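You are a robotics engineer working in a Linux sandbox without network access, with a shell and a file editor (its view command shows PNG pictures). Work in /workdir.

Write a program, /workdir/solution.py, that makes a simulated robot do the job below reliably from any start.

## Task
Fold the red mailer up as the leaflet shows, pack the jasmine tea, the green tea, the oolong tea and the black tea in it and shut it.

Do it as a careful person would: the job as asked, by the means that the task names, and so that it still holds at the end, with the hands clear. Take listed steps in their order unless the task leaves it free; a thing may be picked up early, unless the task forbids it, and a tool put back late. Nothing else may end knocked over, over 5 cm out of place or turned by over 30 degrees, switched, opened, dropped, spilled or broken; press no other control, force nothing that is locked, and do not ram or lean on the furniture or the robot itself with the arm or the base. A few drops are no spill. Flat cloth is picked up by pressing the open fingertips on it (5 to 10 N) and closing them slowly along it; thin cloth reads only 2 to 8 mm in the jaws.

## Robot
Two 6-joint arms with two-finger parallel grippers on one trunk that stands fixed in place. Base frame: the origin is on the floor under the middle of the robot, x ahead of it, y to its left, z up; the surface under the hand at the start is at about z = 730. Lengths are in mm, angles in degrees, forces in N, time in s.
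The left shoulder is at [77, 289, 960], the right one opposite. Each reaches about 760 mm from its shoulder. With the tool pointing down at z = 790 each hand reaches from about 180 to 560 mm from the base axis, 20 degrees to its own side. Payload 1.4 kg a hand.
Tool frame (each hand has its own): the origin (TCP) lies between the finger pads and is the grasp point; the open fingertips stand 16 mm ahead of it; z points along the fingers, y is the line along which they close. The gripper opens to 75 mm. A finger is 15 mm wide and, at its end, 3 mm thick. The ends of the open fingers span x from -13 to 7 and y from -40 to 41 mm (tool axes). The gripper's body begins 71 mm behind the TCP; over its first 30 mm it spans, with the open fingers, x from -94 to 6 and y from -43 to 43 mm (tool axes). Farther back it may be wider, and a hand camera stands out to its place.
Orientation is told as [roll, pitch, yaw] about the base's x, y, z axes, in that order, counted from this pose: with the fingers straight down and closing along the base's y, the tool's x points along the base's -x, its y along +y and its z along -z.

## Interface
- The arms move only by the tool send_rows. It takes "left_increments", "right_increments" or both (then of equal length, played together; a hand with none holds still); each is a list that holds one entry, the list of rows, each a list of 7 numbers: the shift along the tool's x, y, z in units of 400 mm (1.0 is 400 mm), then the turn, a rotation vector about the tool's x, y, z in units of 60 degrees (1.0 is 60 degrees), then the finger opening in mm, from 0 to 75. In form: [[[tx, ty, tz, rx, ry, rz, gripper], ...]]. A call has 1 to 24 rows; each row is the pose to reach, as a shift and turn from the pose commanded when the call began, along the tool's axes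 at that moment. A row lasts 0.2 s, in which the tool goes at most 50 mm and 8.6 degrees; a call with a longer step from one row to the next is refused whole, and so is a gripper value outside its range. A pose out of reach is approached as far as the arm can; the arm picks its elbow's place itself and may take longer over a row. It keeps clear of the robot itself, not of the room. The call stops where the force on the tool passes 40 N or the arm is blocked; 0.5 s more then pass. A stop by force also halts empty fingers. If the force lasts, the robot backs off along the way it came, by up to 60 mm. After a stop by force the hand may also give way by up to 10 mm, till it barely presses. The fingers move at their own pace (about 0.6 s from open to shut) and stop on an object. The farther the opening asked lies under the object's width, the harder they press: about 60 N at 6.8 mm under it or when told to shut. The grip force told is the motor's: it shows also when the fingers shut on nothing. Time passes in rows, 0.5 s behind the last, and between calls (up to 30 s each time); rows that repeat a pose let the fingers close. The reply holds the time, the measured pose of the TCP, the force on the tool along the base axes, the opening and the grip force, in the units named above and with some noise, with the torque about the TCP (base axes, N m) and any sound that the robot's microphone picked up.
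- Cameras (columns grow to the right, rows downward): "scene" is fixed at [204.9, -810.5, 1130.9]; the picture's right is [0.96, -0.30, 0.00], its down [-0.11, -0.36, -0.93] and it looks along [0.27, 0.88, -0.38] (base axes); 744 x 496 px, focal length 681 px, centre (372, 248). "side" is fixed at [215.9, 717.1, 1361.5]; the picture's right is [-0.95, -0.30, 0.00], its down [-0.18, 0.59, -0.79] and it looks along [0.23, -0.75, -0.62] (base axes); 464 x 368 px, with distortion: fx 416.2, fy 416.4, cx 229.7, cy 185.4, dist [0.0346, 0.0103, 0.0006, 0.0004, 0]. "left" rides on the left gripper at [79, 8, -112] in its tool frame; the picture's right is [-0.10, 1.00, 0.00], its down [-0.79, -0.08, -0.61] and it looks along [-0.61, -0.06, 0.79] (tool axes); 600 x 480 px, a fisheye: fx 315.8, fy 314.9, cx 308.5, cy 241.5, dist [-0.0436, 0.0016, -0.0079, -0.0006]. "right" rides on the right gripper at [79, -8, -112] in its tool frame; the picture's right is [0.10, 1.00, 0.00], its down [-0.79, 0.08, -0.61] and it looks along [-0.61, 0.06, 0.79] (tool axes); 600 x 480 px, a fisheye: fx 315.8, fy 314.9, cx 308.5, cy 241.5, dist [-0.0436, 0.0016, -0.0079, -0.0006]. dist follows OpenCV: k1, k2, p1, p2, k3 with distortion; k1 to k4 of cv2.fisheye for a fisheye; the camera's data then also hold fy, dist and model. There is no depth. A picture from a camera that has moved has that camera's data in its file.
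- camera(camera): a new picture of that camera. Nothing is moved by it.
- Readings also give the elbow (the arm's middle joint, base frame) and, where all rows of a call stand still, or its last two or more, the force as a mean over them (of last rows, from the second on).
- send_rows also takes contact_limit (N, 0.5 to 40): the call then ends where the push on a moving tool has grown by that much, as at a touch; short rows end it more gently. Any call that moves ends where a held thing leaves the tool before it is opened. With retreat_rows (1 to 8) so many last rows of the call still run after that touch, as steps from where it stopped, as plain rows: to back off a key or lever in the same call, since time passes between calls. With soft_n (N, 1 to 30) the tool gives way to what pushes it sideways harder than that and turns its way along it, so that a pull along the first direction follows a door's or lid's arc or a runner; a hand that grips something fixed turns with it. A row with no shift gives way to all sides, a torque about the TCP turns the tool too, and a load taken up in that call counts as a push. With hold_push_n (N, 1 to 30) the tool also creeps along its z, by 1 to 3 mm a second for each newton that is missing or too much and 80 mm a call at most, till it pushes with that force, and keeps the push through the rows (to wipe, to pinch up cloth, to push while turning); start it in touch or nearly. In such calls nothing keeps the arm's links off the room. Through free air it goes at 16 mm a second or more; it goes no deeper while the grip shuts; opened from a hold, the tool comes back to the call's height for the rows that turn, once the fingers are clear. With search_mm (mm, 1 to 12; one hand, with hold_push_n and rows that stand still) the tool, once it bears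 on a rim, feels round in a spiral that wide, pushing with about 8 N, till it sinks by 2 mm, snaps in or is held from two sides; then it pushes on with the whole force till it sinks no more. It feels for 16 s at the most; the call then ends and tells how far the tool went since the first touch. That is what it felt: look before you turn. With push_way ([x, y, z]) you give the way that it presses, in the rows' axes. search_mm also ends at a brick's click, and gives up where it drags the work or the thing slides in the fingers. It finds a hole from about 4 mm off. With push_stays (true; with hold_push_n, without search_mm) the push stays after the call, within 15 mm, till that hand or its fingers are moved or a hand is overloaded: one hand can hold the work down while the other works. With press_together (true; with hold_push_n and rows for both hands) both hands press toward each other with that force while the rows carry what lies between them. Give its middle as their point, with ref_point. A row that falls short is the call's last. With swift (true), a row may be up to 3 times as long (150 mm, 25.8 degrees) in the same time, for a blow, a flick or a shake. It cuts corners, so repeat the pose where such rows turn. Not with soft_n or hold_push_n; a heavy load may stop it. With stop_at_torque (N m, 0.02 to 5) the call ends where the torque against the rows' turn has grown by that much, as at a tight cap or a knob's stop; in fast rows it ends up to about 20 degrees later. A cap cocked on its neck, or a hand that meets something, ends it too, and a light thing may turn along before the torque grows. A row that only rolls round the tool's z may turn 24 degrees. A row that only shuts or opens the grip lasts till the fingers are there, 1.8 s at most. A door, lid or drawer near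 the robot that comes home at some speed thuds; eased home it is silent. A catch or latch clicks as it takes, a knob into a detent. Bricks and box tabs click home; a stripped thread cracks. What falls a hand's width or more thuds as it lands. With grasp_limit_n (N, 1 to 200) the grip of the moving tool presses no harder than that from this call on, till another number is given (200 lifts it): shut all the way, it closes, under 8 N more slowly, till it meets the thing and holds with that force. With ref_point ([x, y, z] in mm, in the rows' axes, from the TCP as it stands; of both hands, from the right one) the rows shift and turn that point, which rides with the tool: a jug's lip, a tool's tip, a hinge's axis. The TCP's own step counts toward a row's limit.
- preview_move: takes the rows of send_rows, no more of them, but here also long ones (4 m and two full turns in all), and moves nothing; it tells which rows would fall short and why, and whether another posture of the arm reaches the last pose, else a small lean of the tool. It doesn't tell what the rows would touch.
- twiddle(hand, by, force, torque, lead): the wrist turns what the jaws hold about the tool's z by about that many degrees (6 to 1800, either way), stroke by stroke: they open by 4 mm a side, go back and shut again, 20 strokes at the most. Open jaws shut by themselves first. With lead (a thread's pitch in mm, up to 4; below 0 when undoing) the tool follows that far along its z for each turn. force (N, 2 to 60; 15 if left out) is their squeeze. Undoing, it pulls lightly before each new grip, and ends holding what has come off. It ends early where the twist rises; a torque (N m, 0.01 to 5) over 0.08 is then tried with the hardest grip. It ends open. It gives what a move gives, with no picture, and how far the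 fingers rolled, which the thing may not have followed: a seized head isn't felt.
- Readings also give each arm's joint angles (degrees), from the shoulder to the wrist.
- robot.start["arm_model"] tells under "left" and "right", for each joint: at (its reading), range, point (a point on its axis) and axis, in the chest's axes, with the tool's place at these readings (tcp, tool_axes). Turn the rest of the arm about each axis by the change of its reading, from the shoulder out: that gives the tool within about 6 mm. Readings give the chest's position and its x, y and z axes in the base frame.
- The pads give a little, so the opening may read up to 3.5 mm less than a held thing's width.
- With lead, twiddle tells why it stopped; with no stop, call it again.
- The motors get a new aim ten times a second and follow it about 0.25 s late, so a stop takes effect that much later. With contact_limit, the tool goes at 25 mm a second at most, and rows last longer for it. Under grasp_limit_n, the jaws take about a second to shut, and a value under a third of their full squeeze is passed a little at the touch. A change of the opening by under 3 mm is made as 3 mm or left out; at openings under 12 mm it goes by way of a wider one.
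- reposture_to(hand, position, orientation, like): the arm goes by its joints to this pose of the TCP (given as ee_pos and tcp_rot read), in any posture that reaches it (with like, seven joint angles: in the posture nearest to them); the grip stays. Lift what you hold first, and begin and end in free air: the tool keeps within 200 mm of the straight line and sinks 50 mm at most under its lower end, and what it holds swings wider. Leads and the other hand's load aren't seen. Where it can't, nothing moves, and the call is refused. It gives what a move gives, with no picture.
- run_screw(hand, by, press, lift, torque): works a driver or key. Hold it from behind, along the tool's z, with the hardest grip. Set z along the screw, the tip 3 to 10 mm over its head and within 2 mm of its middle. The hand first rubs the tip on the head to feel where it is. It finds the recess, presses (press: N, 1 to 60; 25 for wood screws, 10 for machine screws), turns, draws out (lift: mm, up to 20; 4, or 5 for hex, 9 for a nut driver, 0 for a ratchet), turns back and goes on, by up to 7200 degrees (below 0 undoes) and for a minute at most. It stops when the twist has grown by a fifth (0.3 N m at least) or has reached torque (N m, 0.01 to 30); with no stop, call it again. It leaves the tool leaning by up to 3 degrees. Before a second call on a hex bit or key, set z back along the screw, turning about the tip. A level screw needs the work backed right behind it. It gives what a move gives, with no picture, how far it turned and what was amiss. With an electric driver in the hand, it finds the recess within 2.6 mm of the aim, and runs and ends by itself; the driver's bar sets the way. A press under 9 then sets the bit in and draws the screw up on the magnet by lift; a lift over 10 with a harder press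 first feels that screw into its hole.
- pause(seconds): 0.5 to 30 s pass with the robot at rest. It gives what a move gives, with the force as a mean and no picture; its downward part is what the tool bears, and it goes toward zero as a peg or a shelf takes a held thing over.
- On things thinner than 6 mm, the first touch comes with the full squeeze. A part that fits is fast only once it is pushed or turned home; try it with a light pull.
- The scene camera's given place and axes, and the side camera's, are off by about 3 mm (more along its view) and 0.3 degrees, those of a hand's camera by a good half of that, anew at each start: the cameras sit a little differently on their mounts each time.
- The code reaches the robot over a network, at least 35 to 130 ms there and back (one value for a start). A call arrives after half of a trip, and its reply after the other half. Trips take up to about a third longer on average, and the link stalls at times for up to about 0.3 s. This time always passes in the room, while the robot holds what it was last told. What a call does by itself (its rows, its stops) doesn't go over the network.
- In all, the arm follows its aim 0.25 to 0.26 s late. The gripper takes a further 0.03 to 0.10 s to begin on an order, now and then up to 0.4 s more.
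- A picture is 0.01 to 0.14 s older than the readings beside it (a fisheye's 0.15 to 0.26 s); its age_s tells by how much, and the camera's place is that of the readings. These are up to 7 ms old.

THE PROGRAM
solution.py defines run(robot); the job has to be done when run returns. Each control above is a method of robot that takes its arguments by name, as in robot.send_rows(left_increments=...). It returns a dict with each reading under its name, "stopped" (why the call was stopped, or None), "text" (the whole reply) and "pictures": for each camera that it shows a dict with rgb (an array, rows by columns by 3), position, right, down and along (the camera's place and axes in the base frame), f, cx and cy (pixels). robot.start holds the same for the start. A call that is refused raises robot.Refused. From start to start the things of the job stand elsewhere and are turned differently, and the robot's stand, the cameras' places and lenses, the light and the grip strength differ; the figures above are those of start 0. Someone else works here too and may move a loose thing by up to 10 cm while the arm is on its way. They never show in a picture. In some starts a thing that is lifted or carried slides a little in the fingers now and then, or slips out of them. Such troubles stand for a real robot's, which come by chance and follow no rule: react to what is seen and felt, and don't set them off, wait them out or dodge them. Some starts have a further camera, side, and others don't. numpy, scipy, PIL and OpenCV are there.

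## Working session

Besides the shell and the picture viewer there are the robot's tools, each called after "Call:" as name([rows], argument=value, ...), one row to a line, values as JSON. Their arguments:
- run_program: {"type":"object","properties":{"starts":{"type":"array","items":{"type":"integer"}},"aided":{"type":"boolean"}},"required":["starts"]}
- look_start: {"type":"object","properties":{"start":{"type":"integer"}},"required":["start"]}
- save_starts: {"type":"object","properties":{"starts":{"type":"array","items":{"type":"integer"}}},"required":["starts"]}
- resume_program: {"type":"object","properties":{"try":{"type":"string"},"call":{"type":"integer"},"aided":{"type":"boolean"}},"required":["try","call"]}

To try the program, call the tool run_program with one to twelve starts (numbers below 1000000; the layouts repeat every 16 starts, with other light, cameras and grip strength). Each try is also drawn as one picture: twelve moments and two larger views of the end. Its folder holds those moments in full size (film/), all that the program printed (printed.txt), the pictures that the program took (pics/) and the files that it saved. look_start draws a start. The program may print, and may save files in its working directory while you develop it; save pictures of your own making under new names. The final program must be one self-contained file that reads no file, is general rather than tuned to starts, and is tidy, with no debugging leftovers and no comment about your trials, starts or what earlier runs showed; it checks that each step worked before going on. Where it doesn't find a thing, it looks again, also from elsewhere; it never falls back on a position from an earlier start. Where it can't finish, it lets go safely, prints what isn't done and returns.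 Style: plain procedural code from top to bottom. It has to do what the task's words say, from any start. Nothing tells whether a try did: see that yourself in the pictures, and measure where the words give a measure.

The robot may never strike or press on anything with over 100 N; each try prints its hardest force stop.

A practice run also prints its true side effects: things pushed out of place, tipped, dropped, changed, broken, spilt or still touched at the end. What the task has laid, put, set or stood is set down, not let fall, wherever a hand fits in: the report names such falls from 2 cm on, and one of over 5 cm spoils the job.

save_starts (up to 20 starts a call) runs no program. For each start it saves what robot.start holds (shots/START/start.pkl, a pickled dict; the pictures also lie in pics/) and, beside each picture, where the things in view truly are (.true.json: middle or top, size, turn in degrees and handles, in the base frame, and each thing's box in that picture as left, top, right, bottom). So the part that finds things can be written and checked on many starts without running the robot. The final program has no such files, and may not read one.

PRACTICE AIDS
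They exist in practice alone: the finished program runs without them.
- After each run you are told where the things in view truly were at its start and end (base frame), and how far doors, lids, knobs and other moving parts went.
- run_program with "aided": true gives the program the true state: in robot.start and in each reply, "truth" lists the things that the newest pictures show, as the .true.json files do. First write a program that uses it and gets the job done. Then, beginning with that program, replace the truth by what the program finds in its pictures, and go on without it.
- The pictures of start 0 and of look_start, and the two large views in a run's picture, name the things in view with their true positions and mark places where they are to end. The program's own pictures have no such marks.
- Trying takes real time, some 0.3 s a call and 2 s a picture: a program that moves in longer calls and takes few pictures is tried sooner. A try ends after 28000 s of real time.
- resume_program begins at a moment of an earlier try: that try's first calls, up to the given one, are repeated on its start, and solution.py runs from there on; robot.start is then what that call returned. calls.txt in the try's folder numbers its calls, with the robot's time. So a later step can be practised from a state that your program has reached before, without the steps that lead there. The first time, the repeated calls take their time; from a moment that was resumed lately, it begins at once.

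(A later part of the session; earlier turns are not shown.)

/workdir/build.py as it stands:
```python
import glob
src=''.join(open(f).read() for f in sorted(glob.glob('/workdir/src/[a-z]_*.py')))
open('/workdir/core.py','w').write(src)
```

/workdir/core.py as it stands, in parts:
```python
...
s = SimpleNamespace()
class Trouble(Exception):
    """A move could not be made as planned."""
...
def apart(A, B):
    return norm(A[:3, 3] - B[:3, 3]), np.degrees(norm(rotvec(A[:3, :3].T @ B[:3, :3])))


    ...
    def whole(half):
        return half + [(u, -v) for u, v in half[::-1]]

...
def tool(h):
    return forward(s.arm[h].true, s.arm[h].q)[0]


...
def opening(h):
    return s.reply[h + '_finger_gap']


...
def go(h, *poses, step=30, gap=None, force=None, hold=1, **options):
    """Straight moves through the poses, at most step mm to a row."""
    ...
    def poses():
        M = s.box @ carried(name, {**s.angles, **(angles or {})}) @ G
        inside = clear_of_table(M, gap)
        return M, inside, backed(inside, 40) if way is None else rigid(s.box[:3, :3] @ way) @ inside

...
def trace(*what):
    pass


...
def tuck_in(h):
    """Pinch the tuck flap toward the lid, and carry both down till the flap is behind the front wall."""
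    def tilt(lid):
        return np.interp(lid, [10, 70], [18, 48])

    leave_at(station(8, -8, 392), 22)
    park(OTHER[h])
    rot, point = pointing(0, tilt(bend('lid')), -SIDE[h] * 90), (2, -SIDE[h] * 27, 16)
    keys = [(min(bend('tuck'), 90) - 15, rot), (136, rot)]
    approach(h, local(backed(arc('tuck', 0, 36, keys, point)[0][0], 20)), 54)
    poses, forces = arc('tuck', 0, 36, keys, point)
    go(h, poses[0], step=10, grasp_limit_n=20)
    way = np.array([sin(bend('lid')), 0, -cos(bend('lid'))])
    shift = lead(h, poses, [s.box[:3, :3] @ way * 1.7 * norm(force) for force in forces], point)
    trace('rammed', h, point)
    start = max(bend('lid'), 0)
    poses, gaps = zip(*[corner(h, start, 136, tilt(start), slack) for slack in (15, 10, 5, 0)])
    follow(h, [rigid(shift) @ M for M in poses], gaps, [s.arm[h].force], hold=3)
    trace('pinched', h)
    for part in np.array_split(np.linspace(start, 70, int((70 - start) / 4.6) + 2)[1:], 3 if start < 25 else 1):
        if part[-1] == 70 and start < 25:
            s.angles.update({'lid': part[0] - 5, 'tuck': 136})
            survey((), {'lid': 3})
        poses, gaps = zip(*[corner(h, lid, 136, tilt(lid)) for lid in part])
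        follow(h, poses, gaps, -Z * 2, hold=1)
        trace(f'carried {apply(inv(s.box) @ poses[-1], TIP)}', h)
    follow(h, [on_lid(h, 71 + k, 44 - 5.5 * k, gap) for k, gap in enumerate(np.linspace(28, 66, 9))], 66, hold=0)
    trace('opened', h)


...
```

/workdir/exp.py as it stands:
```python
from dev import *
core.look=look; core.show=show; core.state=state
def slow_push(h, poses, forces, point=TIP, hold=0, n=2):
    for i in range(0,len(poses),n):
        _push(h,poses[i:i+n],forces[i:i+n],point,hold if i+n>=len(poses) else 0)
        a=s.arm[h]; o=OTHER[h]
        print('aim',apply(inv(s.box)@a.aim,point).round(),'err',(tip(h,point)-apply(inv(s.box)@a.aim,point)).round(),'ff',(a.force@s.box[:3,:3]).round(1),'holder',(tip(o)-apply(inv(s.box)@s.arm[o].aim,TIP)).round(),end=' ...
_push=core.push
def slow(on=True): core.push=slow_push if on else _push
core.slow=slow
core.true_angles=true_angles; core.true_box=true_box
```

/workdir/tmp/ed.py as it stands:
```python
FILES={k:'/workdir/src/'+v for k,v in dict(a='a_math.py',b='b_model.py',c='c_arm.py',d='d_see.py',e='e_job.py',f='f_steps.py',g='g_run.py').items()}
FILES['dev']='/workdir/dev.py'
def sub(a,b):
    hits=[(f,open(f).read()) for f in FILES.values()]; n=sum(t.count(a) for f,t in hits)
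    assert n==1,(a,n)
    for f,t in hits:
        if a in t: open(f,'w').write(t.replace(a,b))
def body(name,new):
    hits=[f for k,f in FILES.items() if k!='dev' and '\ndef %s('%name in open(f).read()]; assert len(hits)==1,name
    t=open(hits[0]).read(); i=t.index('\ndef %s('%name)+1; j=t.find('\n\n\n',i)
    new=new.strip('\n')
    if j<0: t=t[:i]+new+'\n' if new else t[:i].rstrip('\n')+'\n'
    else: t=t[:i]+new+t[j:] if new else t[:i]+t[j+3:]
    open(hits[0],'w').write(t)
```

View /workdir/tmp/m.png

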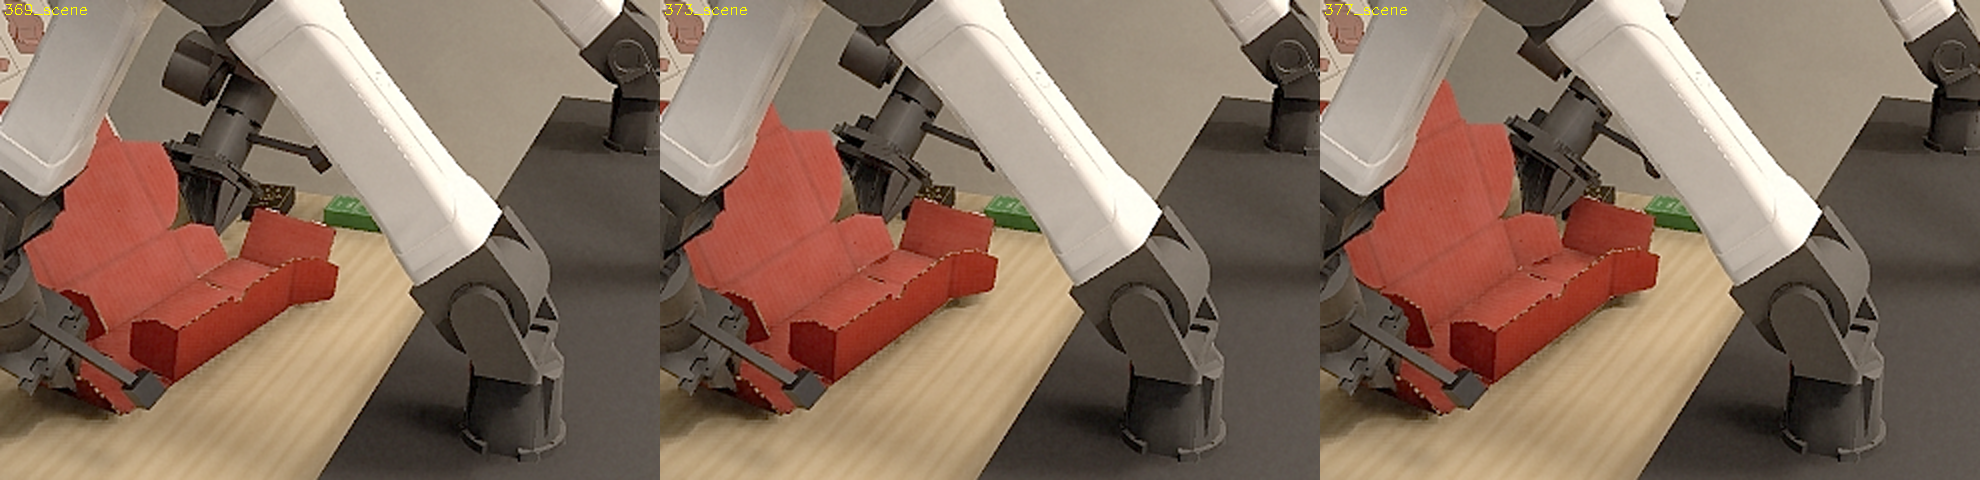

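```bash
cd /workdir; for r in runs/12[2-9]_start40; do echo $r; grep -A28 "## shut" $r/log.txt | cut -c1-190 | grep -v "^  sv" | head -24; done 2>/dev/null | head -120; grep -h -E "^(rammed|pinched)" runs/11[0-9]_*/log.txt runs/121_*/log.txt | sed -E 's/ (lfe|lo|lt|li|lbe|rfe|ro|rt|ri|rbe|front|lw|rw)=-?[0-9]+//g' | cut -c1-150
```

```text
runs/124_start40
## shut left call 775 t 1172.1 real 1485
  off 777 left [ 35.2  34.9 -59.4  29.4   8.9 -44.3] [-6.4, 0.7, -1.1] []
rammed l [ 28.5  -1.5 139.7] g 54.2 0.2 F [3.7, -5.5, 1.6]  T 392 9 -7  rbe=90 rt=86 back=90 rw=89 li=91 lt=88 lbe=90 lw=95 tuck=141
pinched l [ 46.5   0.6 144.2] g 31.6 1.4 F [9.0, -7.1, 2.4]  T 392 9 -7  rbe=90 rt=86 back=89 rw=89 li=91 lt=88 lbe=90 lw=95 tuck=145
carried [  7.8   0.  130.5] l [  3.3   8.6 120.7] g 26.0 0.9 F [4.1, -2.9, -1.4]  T 381 14 -8  rt=86 back=91 rw=89 lid=20 front=90 li=91 lt=88 lo=90 lw=95 tuck=152
carried [-13.2  -0.  105.7] l [-13.7   7.1 107.1] g 26.0 1.8 F [2.8, -4.3, 2.0]  T 379 13 -8  rt=86 back=91 rw=89 lid=36 front=90 li=91 lt=88 lo=90 lw=95 tuck=152
carried [-22.8   0.   75.7] l [-26.1   4.9  72.2] g 26.8 1.5 F [-1.1, -0.1, 4.8]  T 372 12 -9  rt=86 back=91 rw=89 lid=71 front=90 lfe=90 li=91 lt=88 lw=95 tuck=147
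opened l [-37.   -0.3  76.1] g 65.7 1.2 F [-3.6, 4.0, 2.6]  T 375 9 -9  rt=86 back=91 rw=89 lid=72 front=90 lfe=90 li=91 lt=88 lw=95 tuck=103
pressed l [-10.6   1.   60.8] g 65.7 1.2 F [3.4, -0.1, 12.2]  T 372 10 -9  rt=86 back=91 rw=89 lid=91 front=89 lfe=90 li=91 lt=88 lw=95 tuck=93
free l [-51.8   4.9 119. ] g 65.6 0.0 F [-0.1, 0.8, -3.1]  T 371 10 -9  rt=86 rw=89 lid=90 front=89 lfe=90 li=91 lt=88 lo=90 lw=95 tuck=89
END T 371 10 -9  ro=90 rt=86 ri=94 back=91 rw=89 lid=90 front=89 li=91 lt=88 lo=90 lw=95 tuck=89
real 1544 clock 1214.7 calls 802
runs/128_start40
## shut left call 775 t 1172.1 real 0
  off 777 left [ 35.2  35.  -59.5  30.    9.1 -44.9] [-5.6, 0.4, -0.9] []
rammed l [ 23.7   1.3 129.1] g 54.3 0.4 F [-2.6, 1.1, -1.7]  T 395 7 -6  rt=86 back=89 rw=89 lid=-2 front=90 li=91 lt=88 lo=90 lw=95 tuck=111
pinched l [ 44.    1.3 136.5] g 50.0 16.9 F [9.2, -7.6, 0.1]  T 400 6 -8  rt=86 back=90 rw=89 lid=1 front=90 li=91 lt=88 lo=90 lw=95 tuck=91
carried [  7.8   0.  130.5] l [  9.1   5.1 125.6] g 50.0 17.4 F [5.8, -5.1, -0.7]  T 396 7 -7  rt=86 back=91 rw=89 lid=18 front=90 li=91 lt=88 lo=90 lw=95 tuck=86
carried [-13.2   0.  105.7] l [ -9.7   3.9 112. ] g 50.0 18.0 F [3.1, -4.2, 2.4]  T 394 7 -7  rt=86 back=91 rw=89 lid=32 front=90 li=91 lt=88 lo=90 lw=95 tuck=83
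carried [-22.8   0.   75.7] l [-15.7   2.8  93.6] g 50.2 18.3 F [-2.4, 0.3, 8.5]  T 395 4 -6  rt=86 back=90 rw=89 lid=49 front=90 li=91 lt=88 lo=90 lw=95 tuck=82
TROUBLE test [('shut', 1932), ('tuck_in', 1923), ('tr', 8)] T 395 4 -6  rt=86 back=90 rw=89 lid=49 front=90 li=91 lt=88 lo=90 lw=95 tuck=82
rammed l [  4.   -0.7 129.9] g 55.0 0.4 F [-8.4, 6.3, -0.7]  T 391 5 -5  rt=86 ri=94 back=90 rw=89 lid=19 front=90 li=91 lt=88 lw=95 tuck=126
pinched l [ 20.7   0.5 135.3] g 29.1 2.1 F [5.1, -5.6, -0.2]  T 394 5 -5  rt=86 ri=94 back=90 rw=89 lid=24 front=90 li=91 lt=88 lw=95 tuck=131
carried [ -2.5   0.  120.7] l [ -4.6   1.5 114.1] g 26.5 2.0 F [5.4, -6.3, 0.4]  T 393 5 -5  rt=86 ri=94 back=91 rw=89 lid=44 front=90 li=91 lt=88 lw=95 tuck=131
carried [-16.3   0.   99.5] l [-17.3   1.9  98.2] g 26.5 2.2 F [-0.2, 0.6, 5.4]  T 392 5 -5  rt=86 back=91 rw=89 rfe=90 lid=57 front=90 li=91 lt=88 lw=95 tuck=129
carried [-22.8   0.   75.7] l [-25.2   3.3  76.5] g 26.6 1.9 F [-1.1, -0.4, 5.4]  T 397 6 -5  rt=86 ri=94 rw=89 rfe=90 lid=72 front=90 li=91 lt=88 lw=95 tuck=130
opened l [-37.4  -1.4  74.6] g 66.5 0.9 F [-4.8, 5.1, 1.1]  T 399 5 -5  rt=86 ri=94 rw=89 rfe=90 lid=78 front=90 li=91 lt=88 lw=95 tuck=100
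pressed l [-12.2   0.3  60.4] g 66.5 0.5 F [4.0, -1.6, 13.4]  T 394 6 -5  rt=86 ri=94 rw=89 rfe=90 lid=91 front=89 li=91 lt=88 lw=95 tuck=93
free l [-51.8   4.3 119.5] g 66.4 0.0 F [0.7, 0.2, -3.0]  T 394 6 -5  rt=86 rw=89 rfe=90 lid=91 front=89 li=91 lt=88 lo=90 lw=95 tuck=89
END T 394 6 -5  ro=90 rt=86 ri=94 back=91 rw=89 lid=91 front=89 li=91 lt=88 lo=90 lw=95 tuck=89
real 100 clock 1260.0 calls 834
runs/129_start40
## shut left call 775 t 1172.1 real 0
  off 777 left [ 35.2  35.  -59.5  30.    9.1 -44.9] [-5.6, 0.4, -0.9] []
aim [ 25.   0. 170.] err [-5.  3. -3.] ff [-0. -0. -1.] holder [0. 0. 0.]  T 391 9 -7  back=89 lid=1 tuck=102
 T 391 9 -7  back=89 lid=1 tuck=102
aim [ 31.  -2. 159.] err [ -6.   2. -12.] ff [-0.1 -0.  -3.4] holder [0. 0. 1.]  T 391 9 -7  back=90 lid=3 tuck=135
 T 391 9 -7  back=90 lid=3 tuck=135
aim [ 39.  -2. 156.] err [ -9.  -1. -14.] ff [-0.2 -0.  -5. ] holder [0. 0. 1.]  T 391 9 -7  back=90 lid=1 tuck=142
 T 391 9 -7  back=90 lid=1 tuck=142
aim [ 42.   0. 159.] err [-12.  -3. -18.] ff [-0.2 -0.  -5. ] holder [0. 0. 1.]  T 391 9 -7  back=90 tuck=141
 T 391 9 -7  back=90 tuck=141
rammed l [ 29.6  -2.2 141.4] g 54.2 0.1 F [-6.3, 4.9, 0.5]  T 391 9 -7  back=90 tuck=141
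pinched l [ 40.1   5.7 133.3] g 31.6 1.1 F [5.0, -3.9, -1.7]  T 394 9 -8  back=90 lid=5 tuck=148
 T 394 9 -8  back=90 lid=5 tuck=147
Traceback (most recent call last):
  File "/workdir/dev.py", line 116, in whole
    try: core.run(robot)
         ~~~~~~~~^^^^^^^
  File "/workdir/core.py", line 2023, in run
    persist(*step)
    ~~~~~~~^^^^^^^
  File "/workdir/dev.py", line 104, in persist
    save('c%d'%s.n); print('##',step.__name__,*a,'call',s.n,'t',s.reply.get('clock'),'real %.0f'%(time.time()-T0)); _persist(step,*a)
                                                                                                                    ~~~~~~~~^^^^^^^^^
  File "/workdir/core.py", line 1998, in persist
rammed l [ 27.1  -1.9 140.8] g 54.2 0.7 F [-9.0, 6.2, -0.8]  T 403 1 -7  back=89 lid=-2 tuck=134
pinched l [ 46.6   0.2 143.7] g 34.6 0.7 F [8.3, -8.8, 2.7]  T 404 1 -7  back=89 tuck=140
rammed l [ 27.7  -1.8 140.5] g 54.1 0.3 F [-8.0, 6.9, -1.6]  T 397 1 -8  back=89 lid=-2 tuck=137
pinched l [ 45.6   0.5 145.2] g 33.0 0.8 F [6.7, -6.1, 1.5]  T 397 1 -8  back=89 tuck=140
rammed l [ 30.1  -1.8 142.4] g 54.1 0.1 F [-7.9, 6.7, -1.0]  T 395 -3 -7  back=90 lid=-1 tuck=135
pinched l [ 45.6   0.5 146.7] g 32.6 0.7 F [6.4, -6.3, 0.8]  T 396 -3 -7  back=90 tuck=137
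rammed l [ 28.3  -3.5 141.3] g 54.2 0.1 F [-8.2, 7.0, -0.8]  T 399 -4 -7  back=89 lid=-2 tuck=134
pinched l [ 46.6   0.5 144. ] g 33.3 1.3 F [6.6, -5.8, 1.6]  T 399 -3 -7  back=89 tuck=141
rammed l [ 33.3  -0.9 142.2] g 54.1 0.0 F [-6.6, 6.3, -0.7]  T 404 -1 -6  back=90 tuck=138
pinched l [ 45.5  -0.3 147.3] g 32.6 0.8 F [9.0, -8.0, 2.2]  T 404 -1 -6  back=90 tuck=137
rammed l [ 28.5   0.7 142.4] g 52.2 0.1 F [-9.6, 5.7, -0.4]  T 410 5 -8  back=89 lid=-1 tuck=136
pinched l [ 48.4   0.7 147.7] g 32.2 1.0 F [3.4, -3.1, -1.3]  T 411 5 -8  back=89 tuck=141
rammed l [-24.7  -1.3  34. ] g 54.9 0.0 F [-12.2, 5.2, 19.0]  T 453 -32 -8  back=91 lid=92 tuck=88
pinched l [ 36.9  -0.5 123. ] g 33.0 0.0 F [-1.3, 1.8, 0.9]  T 473 -37 -8  back=90 lid=56 tuck=85
rammed l [-33.7   0.3  79.5] g 55.2 0.3 F [-8.7, 7.1, 0.0]  T 491 -40 -8  back=90 lid=62 tuck=97
rammed l [-34.5   0.2  77.3] g 55.0 0.6 F [-8.8, 7.1, -0.8]  T 509 -43 -8  back=90 lid=65 tuck=94
rammed l [ 32.5  -1.  140.2] g 54.2 0.1 F [-4.2, 3.3, 0.3]  T 412 -6 -7  back=90 tuck=141
pinched l [ 43.1  -0.1 147.8] g 32.8 1.1 F [2.5, -2.8, 0.3]  T 413 -6 -7  back=90 lid=2 tuck=135
rammed l [ 30.8  -0.9 142.7] g 54.4 0.2 F [-9.3, 7.2, -0.9]  T 392 -3 -6  back=90 lid=-2 tuck=135
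pinched l [ 47.4  -1.  146.4] g 33.5 1.6 F [6.6, -6.0, 2.6]  T 392 -3 -6  back=89 tuck=138
rammed l [ 32.  -1. 145.] g 54.2 0.0 F [2.0, -3.1, -1.0]  T 404 -7 -8  back=89 lid=-1 tuck=135
pinched l [ 44.5   1.7 145.3] g 33.1 0.8 F [5.3, -4.6, 0.8]  T 404 -7 -8  back=90 lid=2 tuck=139
rammed l [ 25.6  -0.5 141.3] g 55.1 0.2 F [-9.5, 9.1, -1.3]  T 394 0 -6  back=90 tuck=137
pinched l [ 46.4  -0.1 146.7] g 33.1 1.3 F [5.7, -5.0, 1.1]  T 394 0 -6  back=89 lid=-2 tuck=140
rammed l [ 30.3  -0.1 144. ] g 54.2 0.1 F [-9.8, 8.3, -1.3]  T 403 6 -8  tuck=132 lid=-2 back=90
pinched l [ 43.8   0.9 142.6] g 33.0 1.0 F [4.2, -3.3, -0.8]  T 403 6 -8  tuck=140 lid=2 back=89
rammed l [ 30.2   0.3 141.7] g 52.4 0.5 F [-9.0, 7.7, -0.4]  T 401 -1 -7  back=89 lid=-1 tuck=137
pinched l [ 45.9   0.4 143.6] g 34.7 1.7 F [7.6, -7.1, 2.3]  T 401 -1 -7  back=89 tuck=140
rammed l [ 32.4  -0.6 142.9] g 55.1 0.0 F [-8.3, 7.5, -0.1]  T 400 -11 -11  back=89 lid=-2 tuck=129
pinched l [ 47.2  -0.1 146.2] g 35.0 1.4 F [4.8, -4.4, 0.6]  T 400 -11 -11  back=90 lid=4 tuck=134
rammed l [-31.2  -0.3  37.6] g 54.7 0.1 F [-6.3, 3.7, 8.0]  T 401 -13 -8  back=91 lid=92 tuck=88
pinched l [ 41.8   2.1 123.8] g 33.0 0.0 F [3.1, -2.5, -0.7]  T 401 -13 -8  back=91 lid=90 tuck=89
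rammed l [ 44.6   0.1 144.9] g 55.1 0.0 F [-8.6, 8.6, -1.0]  T 413 0 -7  back=90 lid=-10 tuck=135
pinched l [ 46.1   3.4 145.5] g 33.0 1.4 F [4.3, -3.5, 0.0]  T 413 0 -7  back=90 tuck=140
rammed l [ 42.6   1.  145. ] g 55.1 0.0 F [-8.9, 9.3, -1.2]  T 387 4 -7  back=90 lid=-10 tuck=136
pinched l [ 47.7  -0.9 144.4] g 34.8 1.7 F [6.3, -5.6, 0.9]  T 387 4 -7  back=90 lid=-2 tuck=141
rammed l [ 28.5  -3.5 141.9] g 54.2 0.6 F [-9.8, 8.2, -1.4]  T 396 3 -8  back=89 lid=-3 tuck=133
pinched l [ 45.4  -0.1 146.3] g 32.8 1.2 F [4.3, -3.4, 0.6]  T 398 4 -8  back=89 tuck=137
rammed l [ 29.3  -1.4 142.8] g 54.3 0.2 F [-9.5, 8.1, -1.5]  T 402 8 -8  back=89 lid=-2 tuck=134
pinched l [ 44.5   1.6 144.7] g 33.0 1.0 F [3.7, -3.9, -0.4]  T 403 8 -8  back=89 tuck=139
rammed l [ 29.6  -1.2 142. ] g 54.2 0.1 F [-8.5, 7.0, -0.1]  T 390 8 -7  back=89 lid=-1 tuck=135
pinched l [ 45.6  -0.8 145.6] g 33.6 1.8 F [5.9, -5.7, 1.0]  T 390 8 -7  back=89 tuck=138
rammed l [ 30.   -2.5 141.4] g 54.2 0.4 F [-10.2, 6.5, -1.4]  T 395 6 -7  back=90 lid=-2 tuck=135
pinched l [ 46.8   0.5 144.8] g 32.0 1.3 F [6.5, -4.6, -0.5]  T 396 7 -7  back=89 lid=1 tuck=140
rammed l [ 30.2   0.2 143.3] g 54.2 0.0 F [-7.7, 7.0, -0.4]  T 381 7 -9  back=90 tuck=136
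pinched l [ 47.6  -0.2 147.8] g 33.5 1.1 F [6.9, -5.1, 1.6]  T 382 7 -9  back=89 tuck=138
rammed l [ 29.8  -0.2 141.9] g 54.3 0.3 F [-9.0, 7.3, -0.9]  T 388 5 -8  back=90 lid=-1 tuck=136
pinched l [ 47.5   0.4 147.3] g 33.5 1.3 F [7.4, -6.5, 3.4]  T 388 5 -8  back=89 tuck=138
rammed l [ 30.3  -1.  142.3] g 54.4 0.1 F [-9.0, 7.7, -1.1]  T 394 5 -8 1 tuck=133 lid=-3 back=89
pinched l [ 45.7  -1.1 143.8] g 32.9 0.9 F [4.6, -5.4, 1.8]  T 395 5 -8  tuck=141 back=89
rammed l [ 29.1  -1.9 138.3] g 54.2 0.3 F [2.3, -3.6, 0.2]  T 393 8 -7  back=89 tuck=142
pinched l [ 45.4   0.8 143.4] g 31.5 1.3 F [8.9, -8.0, 2.3]  T 394 9 -7  back=89 lid=2 tuck=145
rammed l [ 29.1  -1.2 141.4] g 54.1 0.1 F [-8.7, 6.6, -0.3]  T 394 6 -9  back=89 lid=-2 tuck=134
pinched l [ 46.8   0.3 144.2] g 33.0 1.6 F [4.9, -5.7, 1.5]  T 394 7 -9  back=89 tuck=140
rammed l [ 24.7  -1.6 139.9] g 54.3 0.5 F [-9.3, 7.9, -1.3]  T 403 3 -7  back=89 tuck=134
pinched l [ 44.3  -0.9 142.5] g 33.0 2.0 F [6.1, -6.3, 1.0]  T 403 3 -7  back=89 lid=1 tuck=142
rammed l [ 26.7  -1.8 141.9] g 54.3 0.6 F [-8.8, 8.1, -0.8]  T 394 6 -8  back=89 lid=-1 tuck=135
pinched l [ 46.4  -1.7 145.8] g 34.3 1.6 F [7.2, -7.3, 2.2]  T 394 6 -8  back=89 lid=-2 tuck=139
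rammed l [ 29.1  -2.  142.3] g 54.1 0.4 F [-9.3, 8.5, -1.1]  T 390 7 -7  back=90 tuck=135
pinched l [ 47.8  -1.1 144.6] g 33.6 1.1 F [8.1, -7.1, 2.6]  T 390 7 -7  back=89 tuck=141
rammed l [ 30.1  -0.  141.2] g 54.1 0.1 F [-7.0, 7.0, -0.4]  T 400 4 -8  back=89 tuck=137
pinched l [ 45.4  -1.  147.3] g 33.5 0.9 F [4.6, -4.9, 0.7]  T 400 4 -8  back=89 tuck=136
```

```bash
cd /workdir; cat > tmp/e1.py <<'E'
from ed import *
sub("""    trace('rammed', h, point)
""","""    trace('rammed', h, point)
    if apart(tool(h), poses[-1])[0] > 13:
        raise Trouble('the finger has slipped off the tuck flap')
""")
sub("go(h, poses[0], step=10, grasp_limit_n=20)","go(h, poses[0], step=10, grasp_limit_n=12)")
sub("""    trace('pinched', h)
""","""    trace('pinched', h)
    if opening(h) > gaps[-1] + 9:
        raise Trouble('the tuck flap does not give way')
""")
E
cd tmp; python e1.py; cd ..; python build.py; mkdir -p old/v131; cp src/* old/v131/; cat > solution.py <<'E'
import sys; sys.path.insert(0,'/workdir')
from exp import *
def run(robot): s.keep=1; whole(robot)
E
df -h /workdir | tail -1; du -sh runs
```

```text
/dev/vda        252G  7.4G   74G  10% /
5.4G	runs
```

Call:
run_program(starts=[52,53,54,55,56,57,58,59,60,61,62,63], aided=true)

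```text
start 52: the program ran to its end; ended at 1117 s after 752 calls; force stops 0; side effects: none; picture: runs/132_start52/film.png
truly, at the start (base frame, mm): red mailer middle [296.0, -53.0, 731.0], turned -99.0 degrees; jasmine tea middle [511.0, 282.0, 740.0], turned -83.0 degrees; red mailer inside top [300.0, -54.0, 732.0], turned -99.0 degrees; green tea middle [366.0, -350.0, 740.0], turned 116.0 degrees; oolong tea middle [469.0, 139.0, 740.0], turned -40.0 degrees; black tea middle [499.0, -331.0, 740.0], turned 33.0 degrees; red mailer right inner wall middle [268.0, -236.0, 731.0], turned to 0.0 degrees (shut 90.0, open 0.0); red mailer right wall top middle [273.0, -205.0, 731.0], turned to 0.0 degrees (shut 90.0, open 0.0); red mailer right back ear middle [362.0, -179.0, 731.0], turned to 0.0 degrees (shut 90.0, open 0.0); red mailer right outer wall middle [277.0, -173.0, 731.0], turned to -0.0 degrees (shut 90.0, open 0.0); red mailer right lid wing middle [449.0, -182.0, 731.0], turned to 0.0 degrees (shut 90.0, open 0.0); red mailer right front ear middle [196.0, -153.0, 731.0], turned to -0.0 degrees (shut 90.0, open 0.0); red mailer back wall middle [381.0, -66.0, 731.0], turned to -0.0 degrees (shut 90.0, open 0.0); red mailer lid middle [464.0, -79.0, 731.0], turned to -0.0 degrees (shut 90.0, open 0.0); red mailer front wall middle [212.0, -40.0, 731.0], turned to 0.0 degrees (shut 90.0, open 0.0); red mailer tuck flap middle [544.0, -92.0, 731.0], turned to -0.0 degrees (shut 90.0, open 0.0)
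truly, at the end (base frame, mm): red mailer left wall top middle [392.0, 96.0, 790.0], turned to 88.2 degrees (shut 90.0, open 0.0); red mailer right wall top middle [363.0, -81.0, 790.0], turned to 86.5 degrees (shut 90.0, open 0.0); red mailer left outer wall middle [393.0, 99.0, 761.0], turned to 89.5 degrees (shut 90.0, open 0.0); red mailer left lid wing middle [391.0, 88.0, 766.0], turned to 93.6 degrees (shut 90.0, open 0.0); red mailer left inner wall middle [392.0, 93.0, 761.0], turned to 91.1 degrees (shut 90.0, open 0.0); red mailer right outer wall middle [363.0, -83.0, 761.0], turned to 89.5 degrees (shut 90.0, open 0.0); red mailer right lid wing middle [364.0, -74.0, 766.0], turned to 89.0 degrees (shut 90.0, open 0.0); red mailer right inner wall middle [364.0, -77.0, 761.0], turned to 92.8 degrees (shut 90.0, open 0.0); red mailer lid middle [378.0, 8.0, 788.0], turned to 91.0 degrees (shut 90.0, open 0.0); red mailer front wall middle [322.0, 17.0, 760.0], turned to 89.1 degrees (shut 90.0, open 0.0); red mailer tuck flap middle [324.0, 16.0, 759.0], turned to 88.6 degrees (shut 90.0, open 0.0); red mailer back wall middle [433.0, -1.0, 761.0], turned to 91.3 degrees (shut 90.0, open 0.0)
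truly, parts that move: red mailer right inner wall turns from 90 (shut) to 0 (open) degrees: 0 at the start, 0 to 137.6 on the way, 92.8 at the end; red mailer right wall top turns from 90 (shut) to 0 (open) degrees: 0 at the start, -2.2 to 90.3 on the way, 86.5 at the end; red mailer right back ear turns from 90 (shut) to 0 (open) degrees: 0 at the start, -2 to 164.3 on the way, 89.5 at the end; red mailer right outer wall turns from 90 (shut) to 0 (open) degrees: -0 at the start, -3.4 to 90.5 on the way, 89.5 at the end; red mailer right lid wing turns from 90 (shut) to 0 (open) degrees: 0 at the start, -1 to 166.5 on the way, 89 at the end; red mailer right front ear turns from 90 (shut) to 0 (open) degrees: -0 at the start, -60.2 to 170.2 on the way, 89.5 at the end; red mailer back wall turns from 90 (shut) to 0 (open) degrees: -0 at the start, -0.4 to 91.3 on the way, 91.3 at the end; red mailer lid turns from 90 (shut) to 0 (open) degrees: -0 at the start, -5.5 to 91 on the way, 91 at the end
90 TROUBLE the crease of the left inner stands at only 20 degrees [('curl_sides', 2010), ('curl_side', 1550), ('wrench', 1092), ('require', 1046)]
The mailer is folded, packed and shut.

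start 53: the program ran to its end; ended at 1054 s after 710 calls; force stops 1, the hardest at 40 N; side effects: none; picture: runs/132_start53/film.png
truly, at the start (base frame, mm): red mailer middle [415.0, 71.0, 731.0], turned -120.0 degrees; jasmine tea middle [356.0, 379.0, 740.0], turned 64.0 degrees; red mailer inside top [418.0, 69.0, 732.0], turned -120.0 degrees; green tea middle [425.0, -173.0, 740.0], turned 81.0 degrees; oolong tea middle [625.0, 275.0, 740.0], turned 138.0 degrees; black tea middle [582.0, -200.0, 740.0], turned -122.0 degrees; red mailer right front ear middle [285.0, 14.0, 731.0], turned to -0.0 degrees (shut 90.0, open 0.0); red mailer right inner wall middle [323.0, -89.0, 731.0], turned to 0.0 degrees (shut 90.0, open 0.0); red mailer right wall top middle [338.0, -62.0, 731.0], turned to 0.0 degrees (shut 90.0, open 0.0); red mailer right outer wall middle [354.0, -34.0, 731.0], turned to -0.0 degrees (shut 90.0, open 0.0); red mailer right back ear middle [431.0, -69.0, 731.0], turned to 0.0 degrees (shut 90.0, open 0.0); red mailer front wall middle [341.0, 114.0, 731.0], turned to 0.0 degrees (shut 90.0, open 0.0); red mailer back wall middle [489.0, 29.0, 731.0], turned to -0.0 degrees (shut 90.0, open 0.0); red mailer right lid wing middle [511.0, -104.0, 731.0], turned to 0.0 degrees (shut 90.0, open 0.0); red mailer left front ear middle [399.0, 212.0, 731.0], turned to -0.0 degrees (shut 90.0, open 0.0); red mailer lid middle [562.0, -13.0, 731.0], turned to -0.0 degrees (shut 90.0, open 0.0)
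truly, at the end (base frame, mm): red mailer left wall top middle [397.0, 91.0, 790.0], turned to 87.6 degrees (shut 90.0, open 0.0); red mailer right wall top middle [375.0, -86.0, 790.0], turned to 86.8 degrees (shut 90.0, open 0.0); red mailer left outer wall middle [397.0, 94.0, 761.0], turned to 89.5 degrees (shut 90.0, open 0.0); red mailer left lid wing middle [395.0, 83.0, 766.0], turned to 94.4 degrees (shut 90.0, open 0.0); red mailer left inner wall middle [396.0, 88.0, 761.0], turned to 91.6 degrees (shut 90.0, open 0.0); red mailer right outer wall middle [374.0, -89.0, 761.0], turned to 89.5 degrees (shut 90.0, open 0.0); red mailer right lid wing middle [375.0, -79.0, 766.0], turned to 89.4 degrees (shut 90.0, open 0.0); red mailer right inner wall middle [375.0, -83.0, 761.0], turned to 92.5 degrees (shut 90.0, open 0.0); red mailer lid middle [386.0, 3.0, 788.0], turned to 91.0 degrees (shut 90.0, open 0.0); red mailer front wall middle [329.0, 10.0, 760.0], turned to 89.1 degrees (shut 90.0, open 0.0); red mailer tuck flap middle [332.0, 9.0, 759.0], turned to 88.7 degrees (shut 90.0, open 0.0); red mailer back wall middle [441.0, -4.0, 761.0], turned to 91.3 degrees (shut 90.0, open 0.0)
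truly, parts that move: red mailer right front ear turns from 90 (shut) to 0 (open) degrees: -0 at the start, -49 to 168.4 on the way, 89.5 at the end; red mailer right inner wall turns from 90 (shut) to 0 (open) degrees: 0 at the start, 0 to 132.6 on the way, 92.5 at the end; red mailer right wall top turns from 90 (shut) to 0 (open) degrees: 0 at the start, -2.1 to 90.5 on the way, 86.8 at the end; red mailer right outer wall turns from 90 (shut) to 0 (open) degrees: -0 at the start, -1.8 to 90.4 on the way, 89.5 at the end; red mailer right back ear turns from 90 (shut) to 0 (open) degrees: 0 at the start, -1.6 to 172 on the way, 89.5 at the end; red mailer front wall turns from 90 (shut) to 0 (open) degrees: 0 at the start, 0 to 159.3 on the way, 89.1 at the end; red mailer back wall turns from 90 (shut) to 0 (open) degrees: -0 at the start, -0.6 to 91.3 on the way, 91.3 at the end; red mailer right lid wing turns from 90 (shut) to 0 (open) degrees: 0 at the start, -1.6 to 168.2 on the way, 89.4 at the end
The mailer is folded, packed and shut.

start 54: the program ran to its end; ended at 1018 s after 703 calls; force stops 1, the hardest at 43 N; side effects: none; picture: runs/132_start54/film.png
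truly, at the start (base frame, mm): red mailer middle [377.0, -31.0, 731.0], turned -88.0 degrees; jasmine tea middle [469.0, 258.0, 740.0], turned -90.0 degrees; red mailer inside top [381.0, -31.0, 732.0], turned -88.0 degrees; green tea middle [577.0, -320.0, 740.0], turned -141.0 degrees; oolong tea middle [625.0, 261.0, 740.0], turned 128.0 degrees; black tea middle [279.0, -320.0, 740.0], turned -158.0 degrees; red mailer right front ear middle [296.0, -148.0, 731.0], turned to -0.0 degrees (shut 90.0, open 0.0); red mailer right outer wall middle [381.0, -153.0, 731.0], turned to -0.0 degrees (shut 90.0, open 0.0); red mailer front wall middle [291.0, -34.0, 731.0], turned to 0.0 degrees (shut 90.0, open 0.0); red mailer right wall top middle [382.0, -185.0, 731.0], turned to 0.0 degrees (shut 90.0, open 0.0); red mailer right inner wall middle [383.0, -216.0, 731.0], turned to 0.0 degrees (shut 90.0, open 0.0); red mailer right back ear middle [464.0, -142.0, 731.0], turned to 0.0 degrees (shut 90.0, open 0.0); red mailer back wall middle [462.0, -28.0, 731.0], turned to -0.0 degrees (shut 90.0, open 0.0); red mailer left front ear middle [289.0, 80.0, 731.0], turned to -0.0 degrees (shut 90.0, open 0.0); red mailer left outer wall middle [373.0, 90.0, 731.0], turned to -0.0 degrees (shut 90.0, open 0.0); red mailer right lid wing middle [551.0, -129.0, 731.0], turned to 0.0 degrees (shut 90.0, open 0.0)
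truly, at the end (base frame, mm): red mailer left wall top middle [393.0, 98.0, 790.0], turned to 87.4 degrees (shut 90.0, open 0.0); red mailer right wall top middle [373.0, -80.0, 790.0], turned to 82.2 degrees (shut 90.0, open 0.0); red mailer left outer wall middle [393.0, 101.0, 761.0], turned to 89.5 degrees (shut 90.0, open 0.0); red mailer left lid wing middle [391.0, 89.0, 766.0], turned to 93.9 degrees (shut 90.0, open 0.0); red mailer left inner wall middle [392.0, 95.0, 761.0], turned to 91.8 degrees (shut 90.0, open 0.0); red mailer right outer wall middle [373.0, -83.0, 761.0], turned to 89.6 degrees (shut 90.0, open 0.0); red mailer right lid wing middle [373.0, -73.0, 766.0], turned to 89.0 degrees (shut 90.0, open 0.0); red mailer right inner wall middle [373.0, -77.0, 762.0], turned to 97.0 degrees (shut 90.0, open 0.0); red mailer lid middle [383.0, 9.0, 788.0], turned to 91.0 degrees (shut 90.0, open 0.0); red mailer front wall middle [326.0, 15.0, 760.0], turned to 89.1 degrees (shut 90.0, open 0.0); red mailer tuck flap middle [329.0, 15.0, 759.0], turned to 88.6 degrees (shut 90.0, open 0.0)
truly, parts that move: red mailer right front ear turns from 90 (shut) to 0 (open) degrees: -0 at the start, -68.5 to 164.3 on the way, 89.5 at the end; red mailer right outer wall turns from 90 (shut) to 0 (open) degrees: -0 at the start, -2.4 to 90.4 on the way, 89.6 at the end; red mailer front wall turns from 90 (shut) to 0 (open) degrees: 0 at the start, 0 to 165.2 on the way, 89.1 at the end; red mailer right wall top turns from 90 (shut) to 0 (open) degrees: 0 at the start, -2.2 to 87.6 on the way, 82.2 at the end; red mailer right inner wall turns from 90 (shut) to 0 (open) degrees: 0 at the start, 0 to 132.1 on the way, 97 at the end; red mailer right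 back ear turns from 90 (shut) to 0 (open) degrees: 0 at the start, -1.5 to 165.8 on the way, 89.5 at the end; red mailer back wall turns from 90 (shut) to 0 (open) degrees: -0 at the start, -0.4 to 91.3 on the way, 91.3 at the end; red mailer left front ear turns from 90 (shut) to 0 (open) degrees: -0 at the start, -68.5 to 169.9 on the way, 89.5 at the end
The mailer is folded, packed and shut.

start 55: the program ran to its end; ended at 1093 s after 729 calls; force stops 0; side effects: none; picture: runs/132_start55/film.png
truly, at the start (base frame, mm): red mailer middle [512.0, 68.0, 731.0], turned 35.0 degrees; jasmine tea middle [379.0, 385.0, 740.0], turned -9.0 degrees; red mailer inside top [510.0, 71.0, 732.0], turned 35.0 degrees; green tea middle [518.0, -226.0, 740.0], turned -66.0 degrees; oolong tea middle [485.0, 439.0, 740.0], turned 48.0 degrees; black tea middle [648.0, -211.0, 740.0], turned 121.0 degrees; red mailer tuck flap middle [368.0, 272.0, 731.0], turned to -0.0 degrees (shut 90.0, open 0.0); red mailer left inner wall middle [361.0, -39.0, 731.0], turned to 0.0 degrees (shut 90.0, open 0.0); red mailer left wall top middle [387.0, -21.0, 731.0], turned to -0.0 degrees (shut 90.0, open 0.0); red mailer lid middle [414.0, 207.0, 731.0], turned to -0.0 degrees (shut 90.0, open 0.0); red mailer left outer wall middle [413.0, -2.0, 731.0], turned to -0.0 degrees (shut 90.0, open 0.0); red mailer right lid wing middle [499.0, 267.0, 731.0], turned to 0.0 degrees (shut 90.0, open 0.0); red mailer left lid wing middle [329.0, 148.0, 731.0], turned to 0.0 degrees (shut 90.0, open 0.0); red mailer left front ear middle [467.0, -67.0, 731.0], turned to -0.0 degrees (shut 90.0, open 0.0); red mailer left back ear middle [371.0, 71.0, 731.0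], turned to 0.0 degrees (shut 90.0, open 0.0); red mailer back wall middle [463.0, 138.0, 731.0], turned to -0.0 degrees (shut 90.0, open 0.0)
truly, at the end (base frame, mm): red mailer left wall top middle [406.0, 92.0, 790.0], turned to 88.2 degrees (shut 90.0, open 0.0); red mailer right wall top middle [374.0, -84.0, 790.0], turned to 86.1 degrees (shut 90.0, open 0.0); red mailer left outer wall middle [406.0, 95.0, 761.0], turned to 89.5 degrees (shut 90.0, open 0.0); red mailer right outer wall middle [374.0, -87.0, 761.0], turned to 89.5 degrees (shut 90.0, open 0.0); red mailer left lid wing middle [404.0, 84.0, 766.0], turned to 93.2 degrees (shut 90.0, open 0.0); red mailer right lid wing middle [375.0, -77.0, 766.0], turned to 89.6 degrees (shut 90.0, open 0.0); red mailer left inner wall middle [405.0, 89.0, 761.0], turned to 91.1 degrees (shut 90.0, open 0.0); red mailer right inner wall middle [375.0, -81.0, 761.0], turned to 93.1 degrees (shut 90.0, open 0.0); red mailer lid middle [390.0, 4.0, 788.0], turned to 91.0 degrees (shut 90.0, open 0.0); red mailer front wall middle [334.0, 14.0, 760.0], turned to 89.1 degrees (shut 90.0, open 0.0); red mailer tuck flap middle [337.0, 14.0, 759.0], turned to 88.7 degrees (shut 90.0, open 0.0); red mailer back wall middle [445.0, -6.0, 761.0], turned to 91.3 degrees (shut 90.0, open 0.0)
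truly, parts that move: red mailer tuck flap turns from 90 (shut) to 0 (open) degrees: -0 at the start, -0 to 159.6 on the way, 88.7 at the end; red mailer left inner wall turns from 90 (shut) to 0 (open) degrees: 0 at the start, 0 to 131.3 on the way, 91.1 at the end; red mailer left wall top turns from 90 (shut) to 0 (open) degrees: -0 at the start, -1.2 to 90.8 on the way, 88.2 at the end; red mailer lid turns from 90 (shut) to 0 (open) degrees: -0 at the start, -14.7 to 91 on the way, 91 at the end; red mailer left outer wall turns from 90 (shut) to 0 (open) degrees: -0 at the start, -2 to 90.4 on the way, 89.5 at the end; red mailer right lid wing turns from 90 (shut) to 0 (open) degrees: 0 at the start, -0.6 to 167.1 on the way, 89.6 at the end; red mailer left lid wing turns from 90 (shut) to 0 (open) degrees: 0 at the start, -16.1 to 172 on the way, 93.2 at the end; red mailer left front ear turns from 90 (shut) to 0 (open) degrees: -0 at the start, -60.5 to 165.9 on the way, 89.5 at the end
The mailer is folded, packed and shut.

start 56: the program ran to its end; ended at 1170 s after 796 calls; force stops 0; side effects: none; picture: runs/132_start56/film.png
truly, at the start (base frame, mm): red mailer middle [325.0, 32.0, 731.0], turned -118.0 degrees; jasmine tea middle [497.0, 277.0, 740.0], turned 107.0 degrees; red mailer inside top [328.0, 30.0, 732.0], turned -118.0 degrees; green tea middle [315.0, -230.0, 740.0], turned 30.0 degrees; oolong tea middle [270.0, 315.0, 740.0], turned -53.0 degrees; black tea middle [414.0, -290.0, 740.0], turned -119.0 degrees; red mailer right back ear middle [345.0, -108.0, 731.0], turned to 0.0 degrees (shut 90.0, open 0.0); red mailer right outer wall middle [267.0, -75.0, 731.0], turned to -0.0 degrees (shut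 90.0, open 0.0); red mailer left front ear middle [305.0, 172.0, 731.0], turned to -0.0 degrees (shut 90.0, open 0.0); red mailer right wall top middle [252.0, -103.0, 731.0], turned to 0.0 degrees (shut 90.0, open 0.0); red mailer left wall top middle [397.0, 168.0, 731.0], turned to 0.0 degrees (shut 90.0, open 0.0); red mailer left outer wall middle [382.0, 139.0, 731.0], turned to -0.0 degrees (shut 90.0, open 0.0); red mailer left inner wall middle [412.0, 195.0, 731.0], turned to 0.0 degrees (shut 90.0, open 0.0); red mailer right inner wall middle [237.0, -131.0, 731.0], turned to 0.0 degrees (shut 90.0, open 0.0); red mailer back wall middle [400.0, -8.0, 731.0], turned to -0.0 degrees (shut 90.0, open 0.0); red mailer right lid wing middle [426.0, -140.0, 731.0], turned to 0.0 degrees (shut 90.0, open 0.0)
truly, at the end (base frame, mm): red mailer right wall top middle [365.0, -83.0, 790.0], turned to 88.9 degrees (shut 90.0, open 0.0); red mailer left wall top middle [387.0, 95.0, 790.0], turned to 88.2 degrees (shut 90.0, open 0.0); red mailer right outer wall middle [364.0, -85.0, 761.0], turned to 89.5 degrees (shut 90.0, open 0.0); red mailer right lid wing middle [365.0, -76.0, 766.0], turned to 89.0 degrees (shut 90.0, open 0.0); red mailer left outer wall middle [388.0, 98.0, 761.0], turned to 89.5 degrees (shut 90.0, open 0.0); red mailer left lid wing middle [386.0, 86.0, 766.0], turned to 93.8 degrees (shut 90.0, open 0.0); red mailer right inner wall middle [365.0, -79.0, 761.0], turned to 90.4 degrees (shut 90.0, open 0.0); red mailer left inner wall middle [387.0, 91.0, 761.0], turned to 91.1 degrees (shut 90.0, open 0.0); red mailer lid middle [376.0, 6.0, 788.0], turned to 91.0 degrees (shut 90.0, open 0.0); red mailer front wall middle [320.0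, 13.0, 760.0], turned to 89.2 degrees (shut 90.0, open 0.0); red mailer tuck flap middle [323.0, 13.0, 759.0], turned to 89.4 degrees (shut 90.0, open 0.0); red mailer back wall middle [431.0, -1.0, 761.0], turned to 91.3 degrees (shut 90.0, open 0.0)
truly, parts that move: red mailer right back ear turns from 90 (shut) to 0 (open) degrees: 0 at the start, -1.3 to 168.5 on the way, 89.5 at the end; red mailer right outer wall turns from 90 (shut) to 0 (open) degrees: -0 at the start, -6.5 to 90.4 on the way, 89.5 at the end; red mailer left front ear turns from 90 (shut) to 0 (open) degrees: -0 at the start, -73.4 to 168.5 on the way, 89.5 at the end; red mailer right wall top turns from 90 (shut) to 0 (open) degrees: 0 at the start, -2.3 to 92.7 on the way, 88.9 at the end; red mailer left wall top turns from 90 (shut) to 0 (open) degrees: 0 at the start, -1.5 to 93.5 on the way, 88.2 at the end; red mailer left outer wall turns from 90 (shut) to 0 (open) degrees: -0 at the start, -3.2 to 90.5 on the way, 89.5 at the end; red mailer left inner wall turns from 90 (shut) to 0 (open) degrees: 0 at the start, 0 to 140 on the way, 91.1 at the end; red mailer right inner wall turns from 90 (shut) to 0 (open) degrees: 0 at the start, 0 to 132.4 on the way, 90.4 at the end
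753 TROUBLE the tuck flap does not give way [('shut', 1934), ('tuck_in', 1918)]
The mailer is folded, packed and shut.

start 57: the program ran to its end; ended at 1118 s after 726 calls; force stops 1, the hardest at 40 N; side effects: none; picture: runs/132_start57/film.png
truly, at the start (base frame, mm): red mailer middle [412.0, -80.0, 731.0], turned -87.0 degrees; jasmine tea middle [514.0, 211.0, 740.0], turned 100.0 degrees; red mailer inside top [416.0, -80.0, 732.0], turned -87.0 degrees; green tea middle [384.0, -367.0, 740.0], turned -18.0 degrees; oolong tea middle [308.0, 197.0, 740.0], turned -148.0 degrees; black tea middle [532.0, -325.0, 740.0], turned 164.0 degrees; red mailer right front ear middle [334.0, -198.0, 731.0], turned to -0.0 degrees (shut 90.0, open 0.0); red mailer right wall top middle [420.0, -233.0, 731.0], turned to 0.0 degrees (shut 90.0, open 0.0); red mailer right outer wall middle [418.0, -201.0, 731.0], turned to -0.0 degrees (shut 90.0, open 0.0); red mailer right inner wall middle [422.0, -265.0, 731.0], turned to 0.0 degrees (shut 90.0, open 0.0); red mailer left front ear middle [322.0, 30.0, 731.0], turned to -0.0 degrees (shut 90.0, open 0.0); red mailer front wall middle [327.0, -84.0, 731.0], turned to 0.0 degrees (shut 90.0, open 0.0); red mailer left wall top middle [404.0, 74.0, 731.0], turned to 0.0 degrees (shut 90.0, open 0.0); red mailer left inner wall middle [402.0, 105.0, 731.0], turned to 0.0 degrees (shut 90.0, open 0.0); red mailer left outer wall middle [406.0, 42.0, 731.0], turned to -0.0 degrees (shut 90.0, open 0.0); red mailer right back ear middle [502.0, -189.0, 731.0], turned to 0.0 degrees (shut 90.0, open 0.0)
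truly, at the end (base frame, mm): red mailer right wall top middle [380.0, -85.0, 790.0], turned to 85.8 degrees (shut 90.0, open 0.0); red mailer left wall top middle [402.0, 93.0, 790.0], turned to 87.4 degrees (shut 90.0, open 0.0); red mailer right outer wall middle [380.0, -87.0, 761.0], turned to 89.5 degrees (shut 90.0, open 0.0); red mailer right lid wing middle [380.0, -78.0, 766.0], turned to 89.0 degrees (shut 90.0, open 0.0); red mailer left outer wall middle [403.0, 96.0, 761.0], turned to 89.5 degrees (shut 90.0, open 0.0); red mailer right inner wall middle [380.0, -81.0, 761.0], turned to 93.5 degrees (shut 90.0, open 0.0); red mailer left lid wing middle [401.0, 85.0, 766.0], turned to 92.7 degrees (shut 90.0, open 0.0); red mailer left inner wall middle [402.0, 90.0, 761.0], turned to 91.9 degrees (shut 90.0, open 0.0); red mailer lid middle [391.0, 4.0, 788.0], turned to 91.0 degrees (shut 90.0, open 0.0); red mailer front wall middle [335.0, 11.0, 760.0], turned to 89.1 degrees (shut 90.0, open 0.0); red mailer tuck flap middle [337.0, 11.0, 759.0], turned to 88.6 degrees (shut 90.0, open 0.0); red mailer back wall middle [446.0, -3.0, 761.0], turned to 91.3 degrees (shut 90.0, open 0.0)
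truly, parts that move: red mailer right front ear turns from 90 (shut) to 0 (open) degrees: -0 at the start, -57.4 to 167.9 on the way, 89.5 at the end; red mailer right wall top turns from 90 (shut) to 0 (open) degrees: 0 at the start, -1.8 to 90.6 on the way, 85.8 at the end; red mailer right outer wall turns from 90 (shut) to 0 (open) degrees: -0 at the start, -3.8 to 90.4 on the way, 89.5 at the end; red mailer right inner wall turns from 90 (shut) to 0 (open) degrees: 0 at the start, 0 to 132.4 on the way, 93.5 at the end; red mailer left front ear turns from 90 (shut) to 0 (open) degrees: -0 at the start, -57.4 to 166.5 on the way, 89.5 at the end; red mailer front wall turns from 90 (shut) to 0 (open) degrees: 0 at the start, 0 to 162 on the way, 89.1 at the end; red mailer left wall top turns from 90 (shut) to 0 (open) degrees: 0 at the start, -1.7 to 90.4 on the way, 87.4 at the end; red mailer left inner wall turns from 90 (shut) to 0 (open) degrees: 0 at the start, 0 to 138.5 on the way, 91.9 at the end
The mailer is folded, packed and shut.

start 58: the program ran to its end; ended at 1071 s after 728 calls; force stops 0; side effects: none; picture: runs/132_start58/film.png
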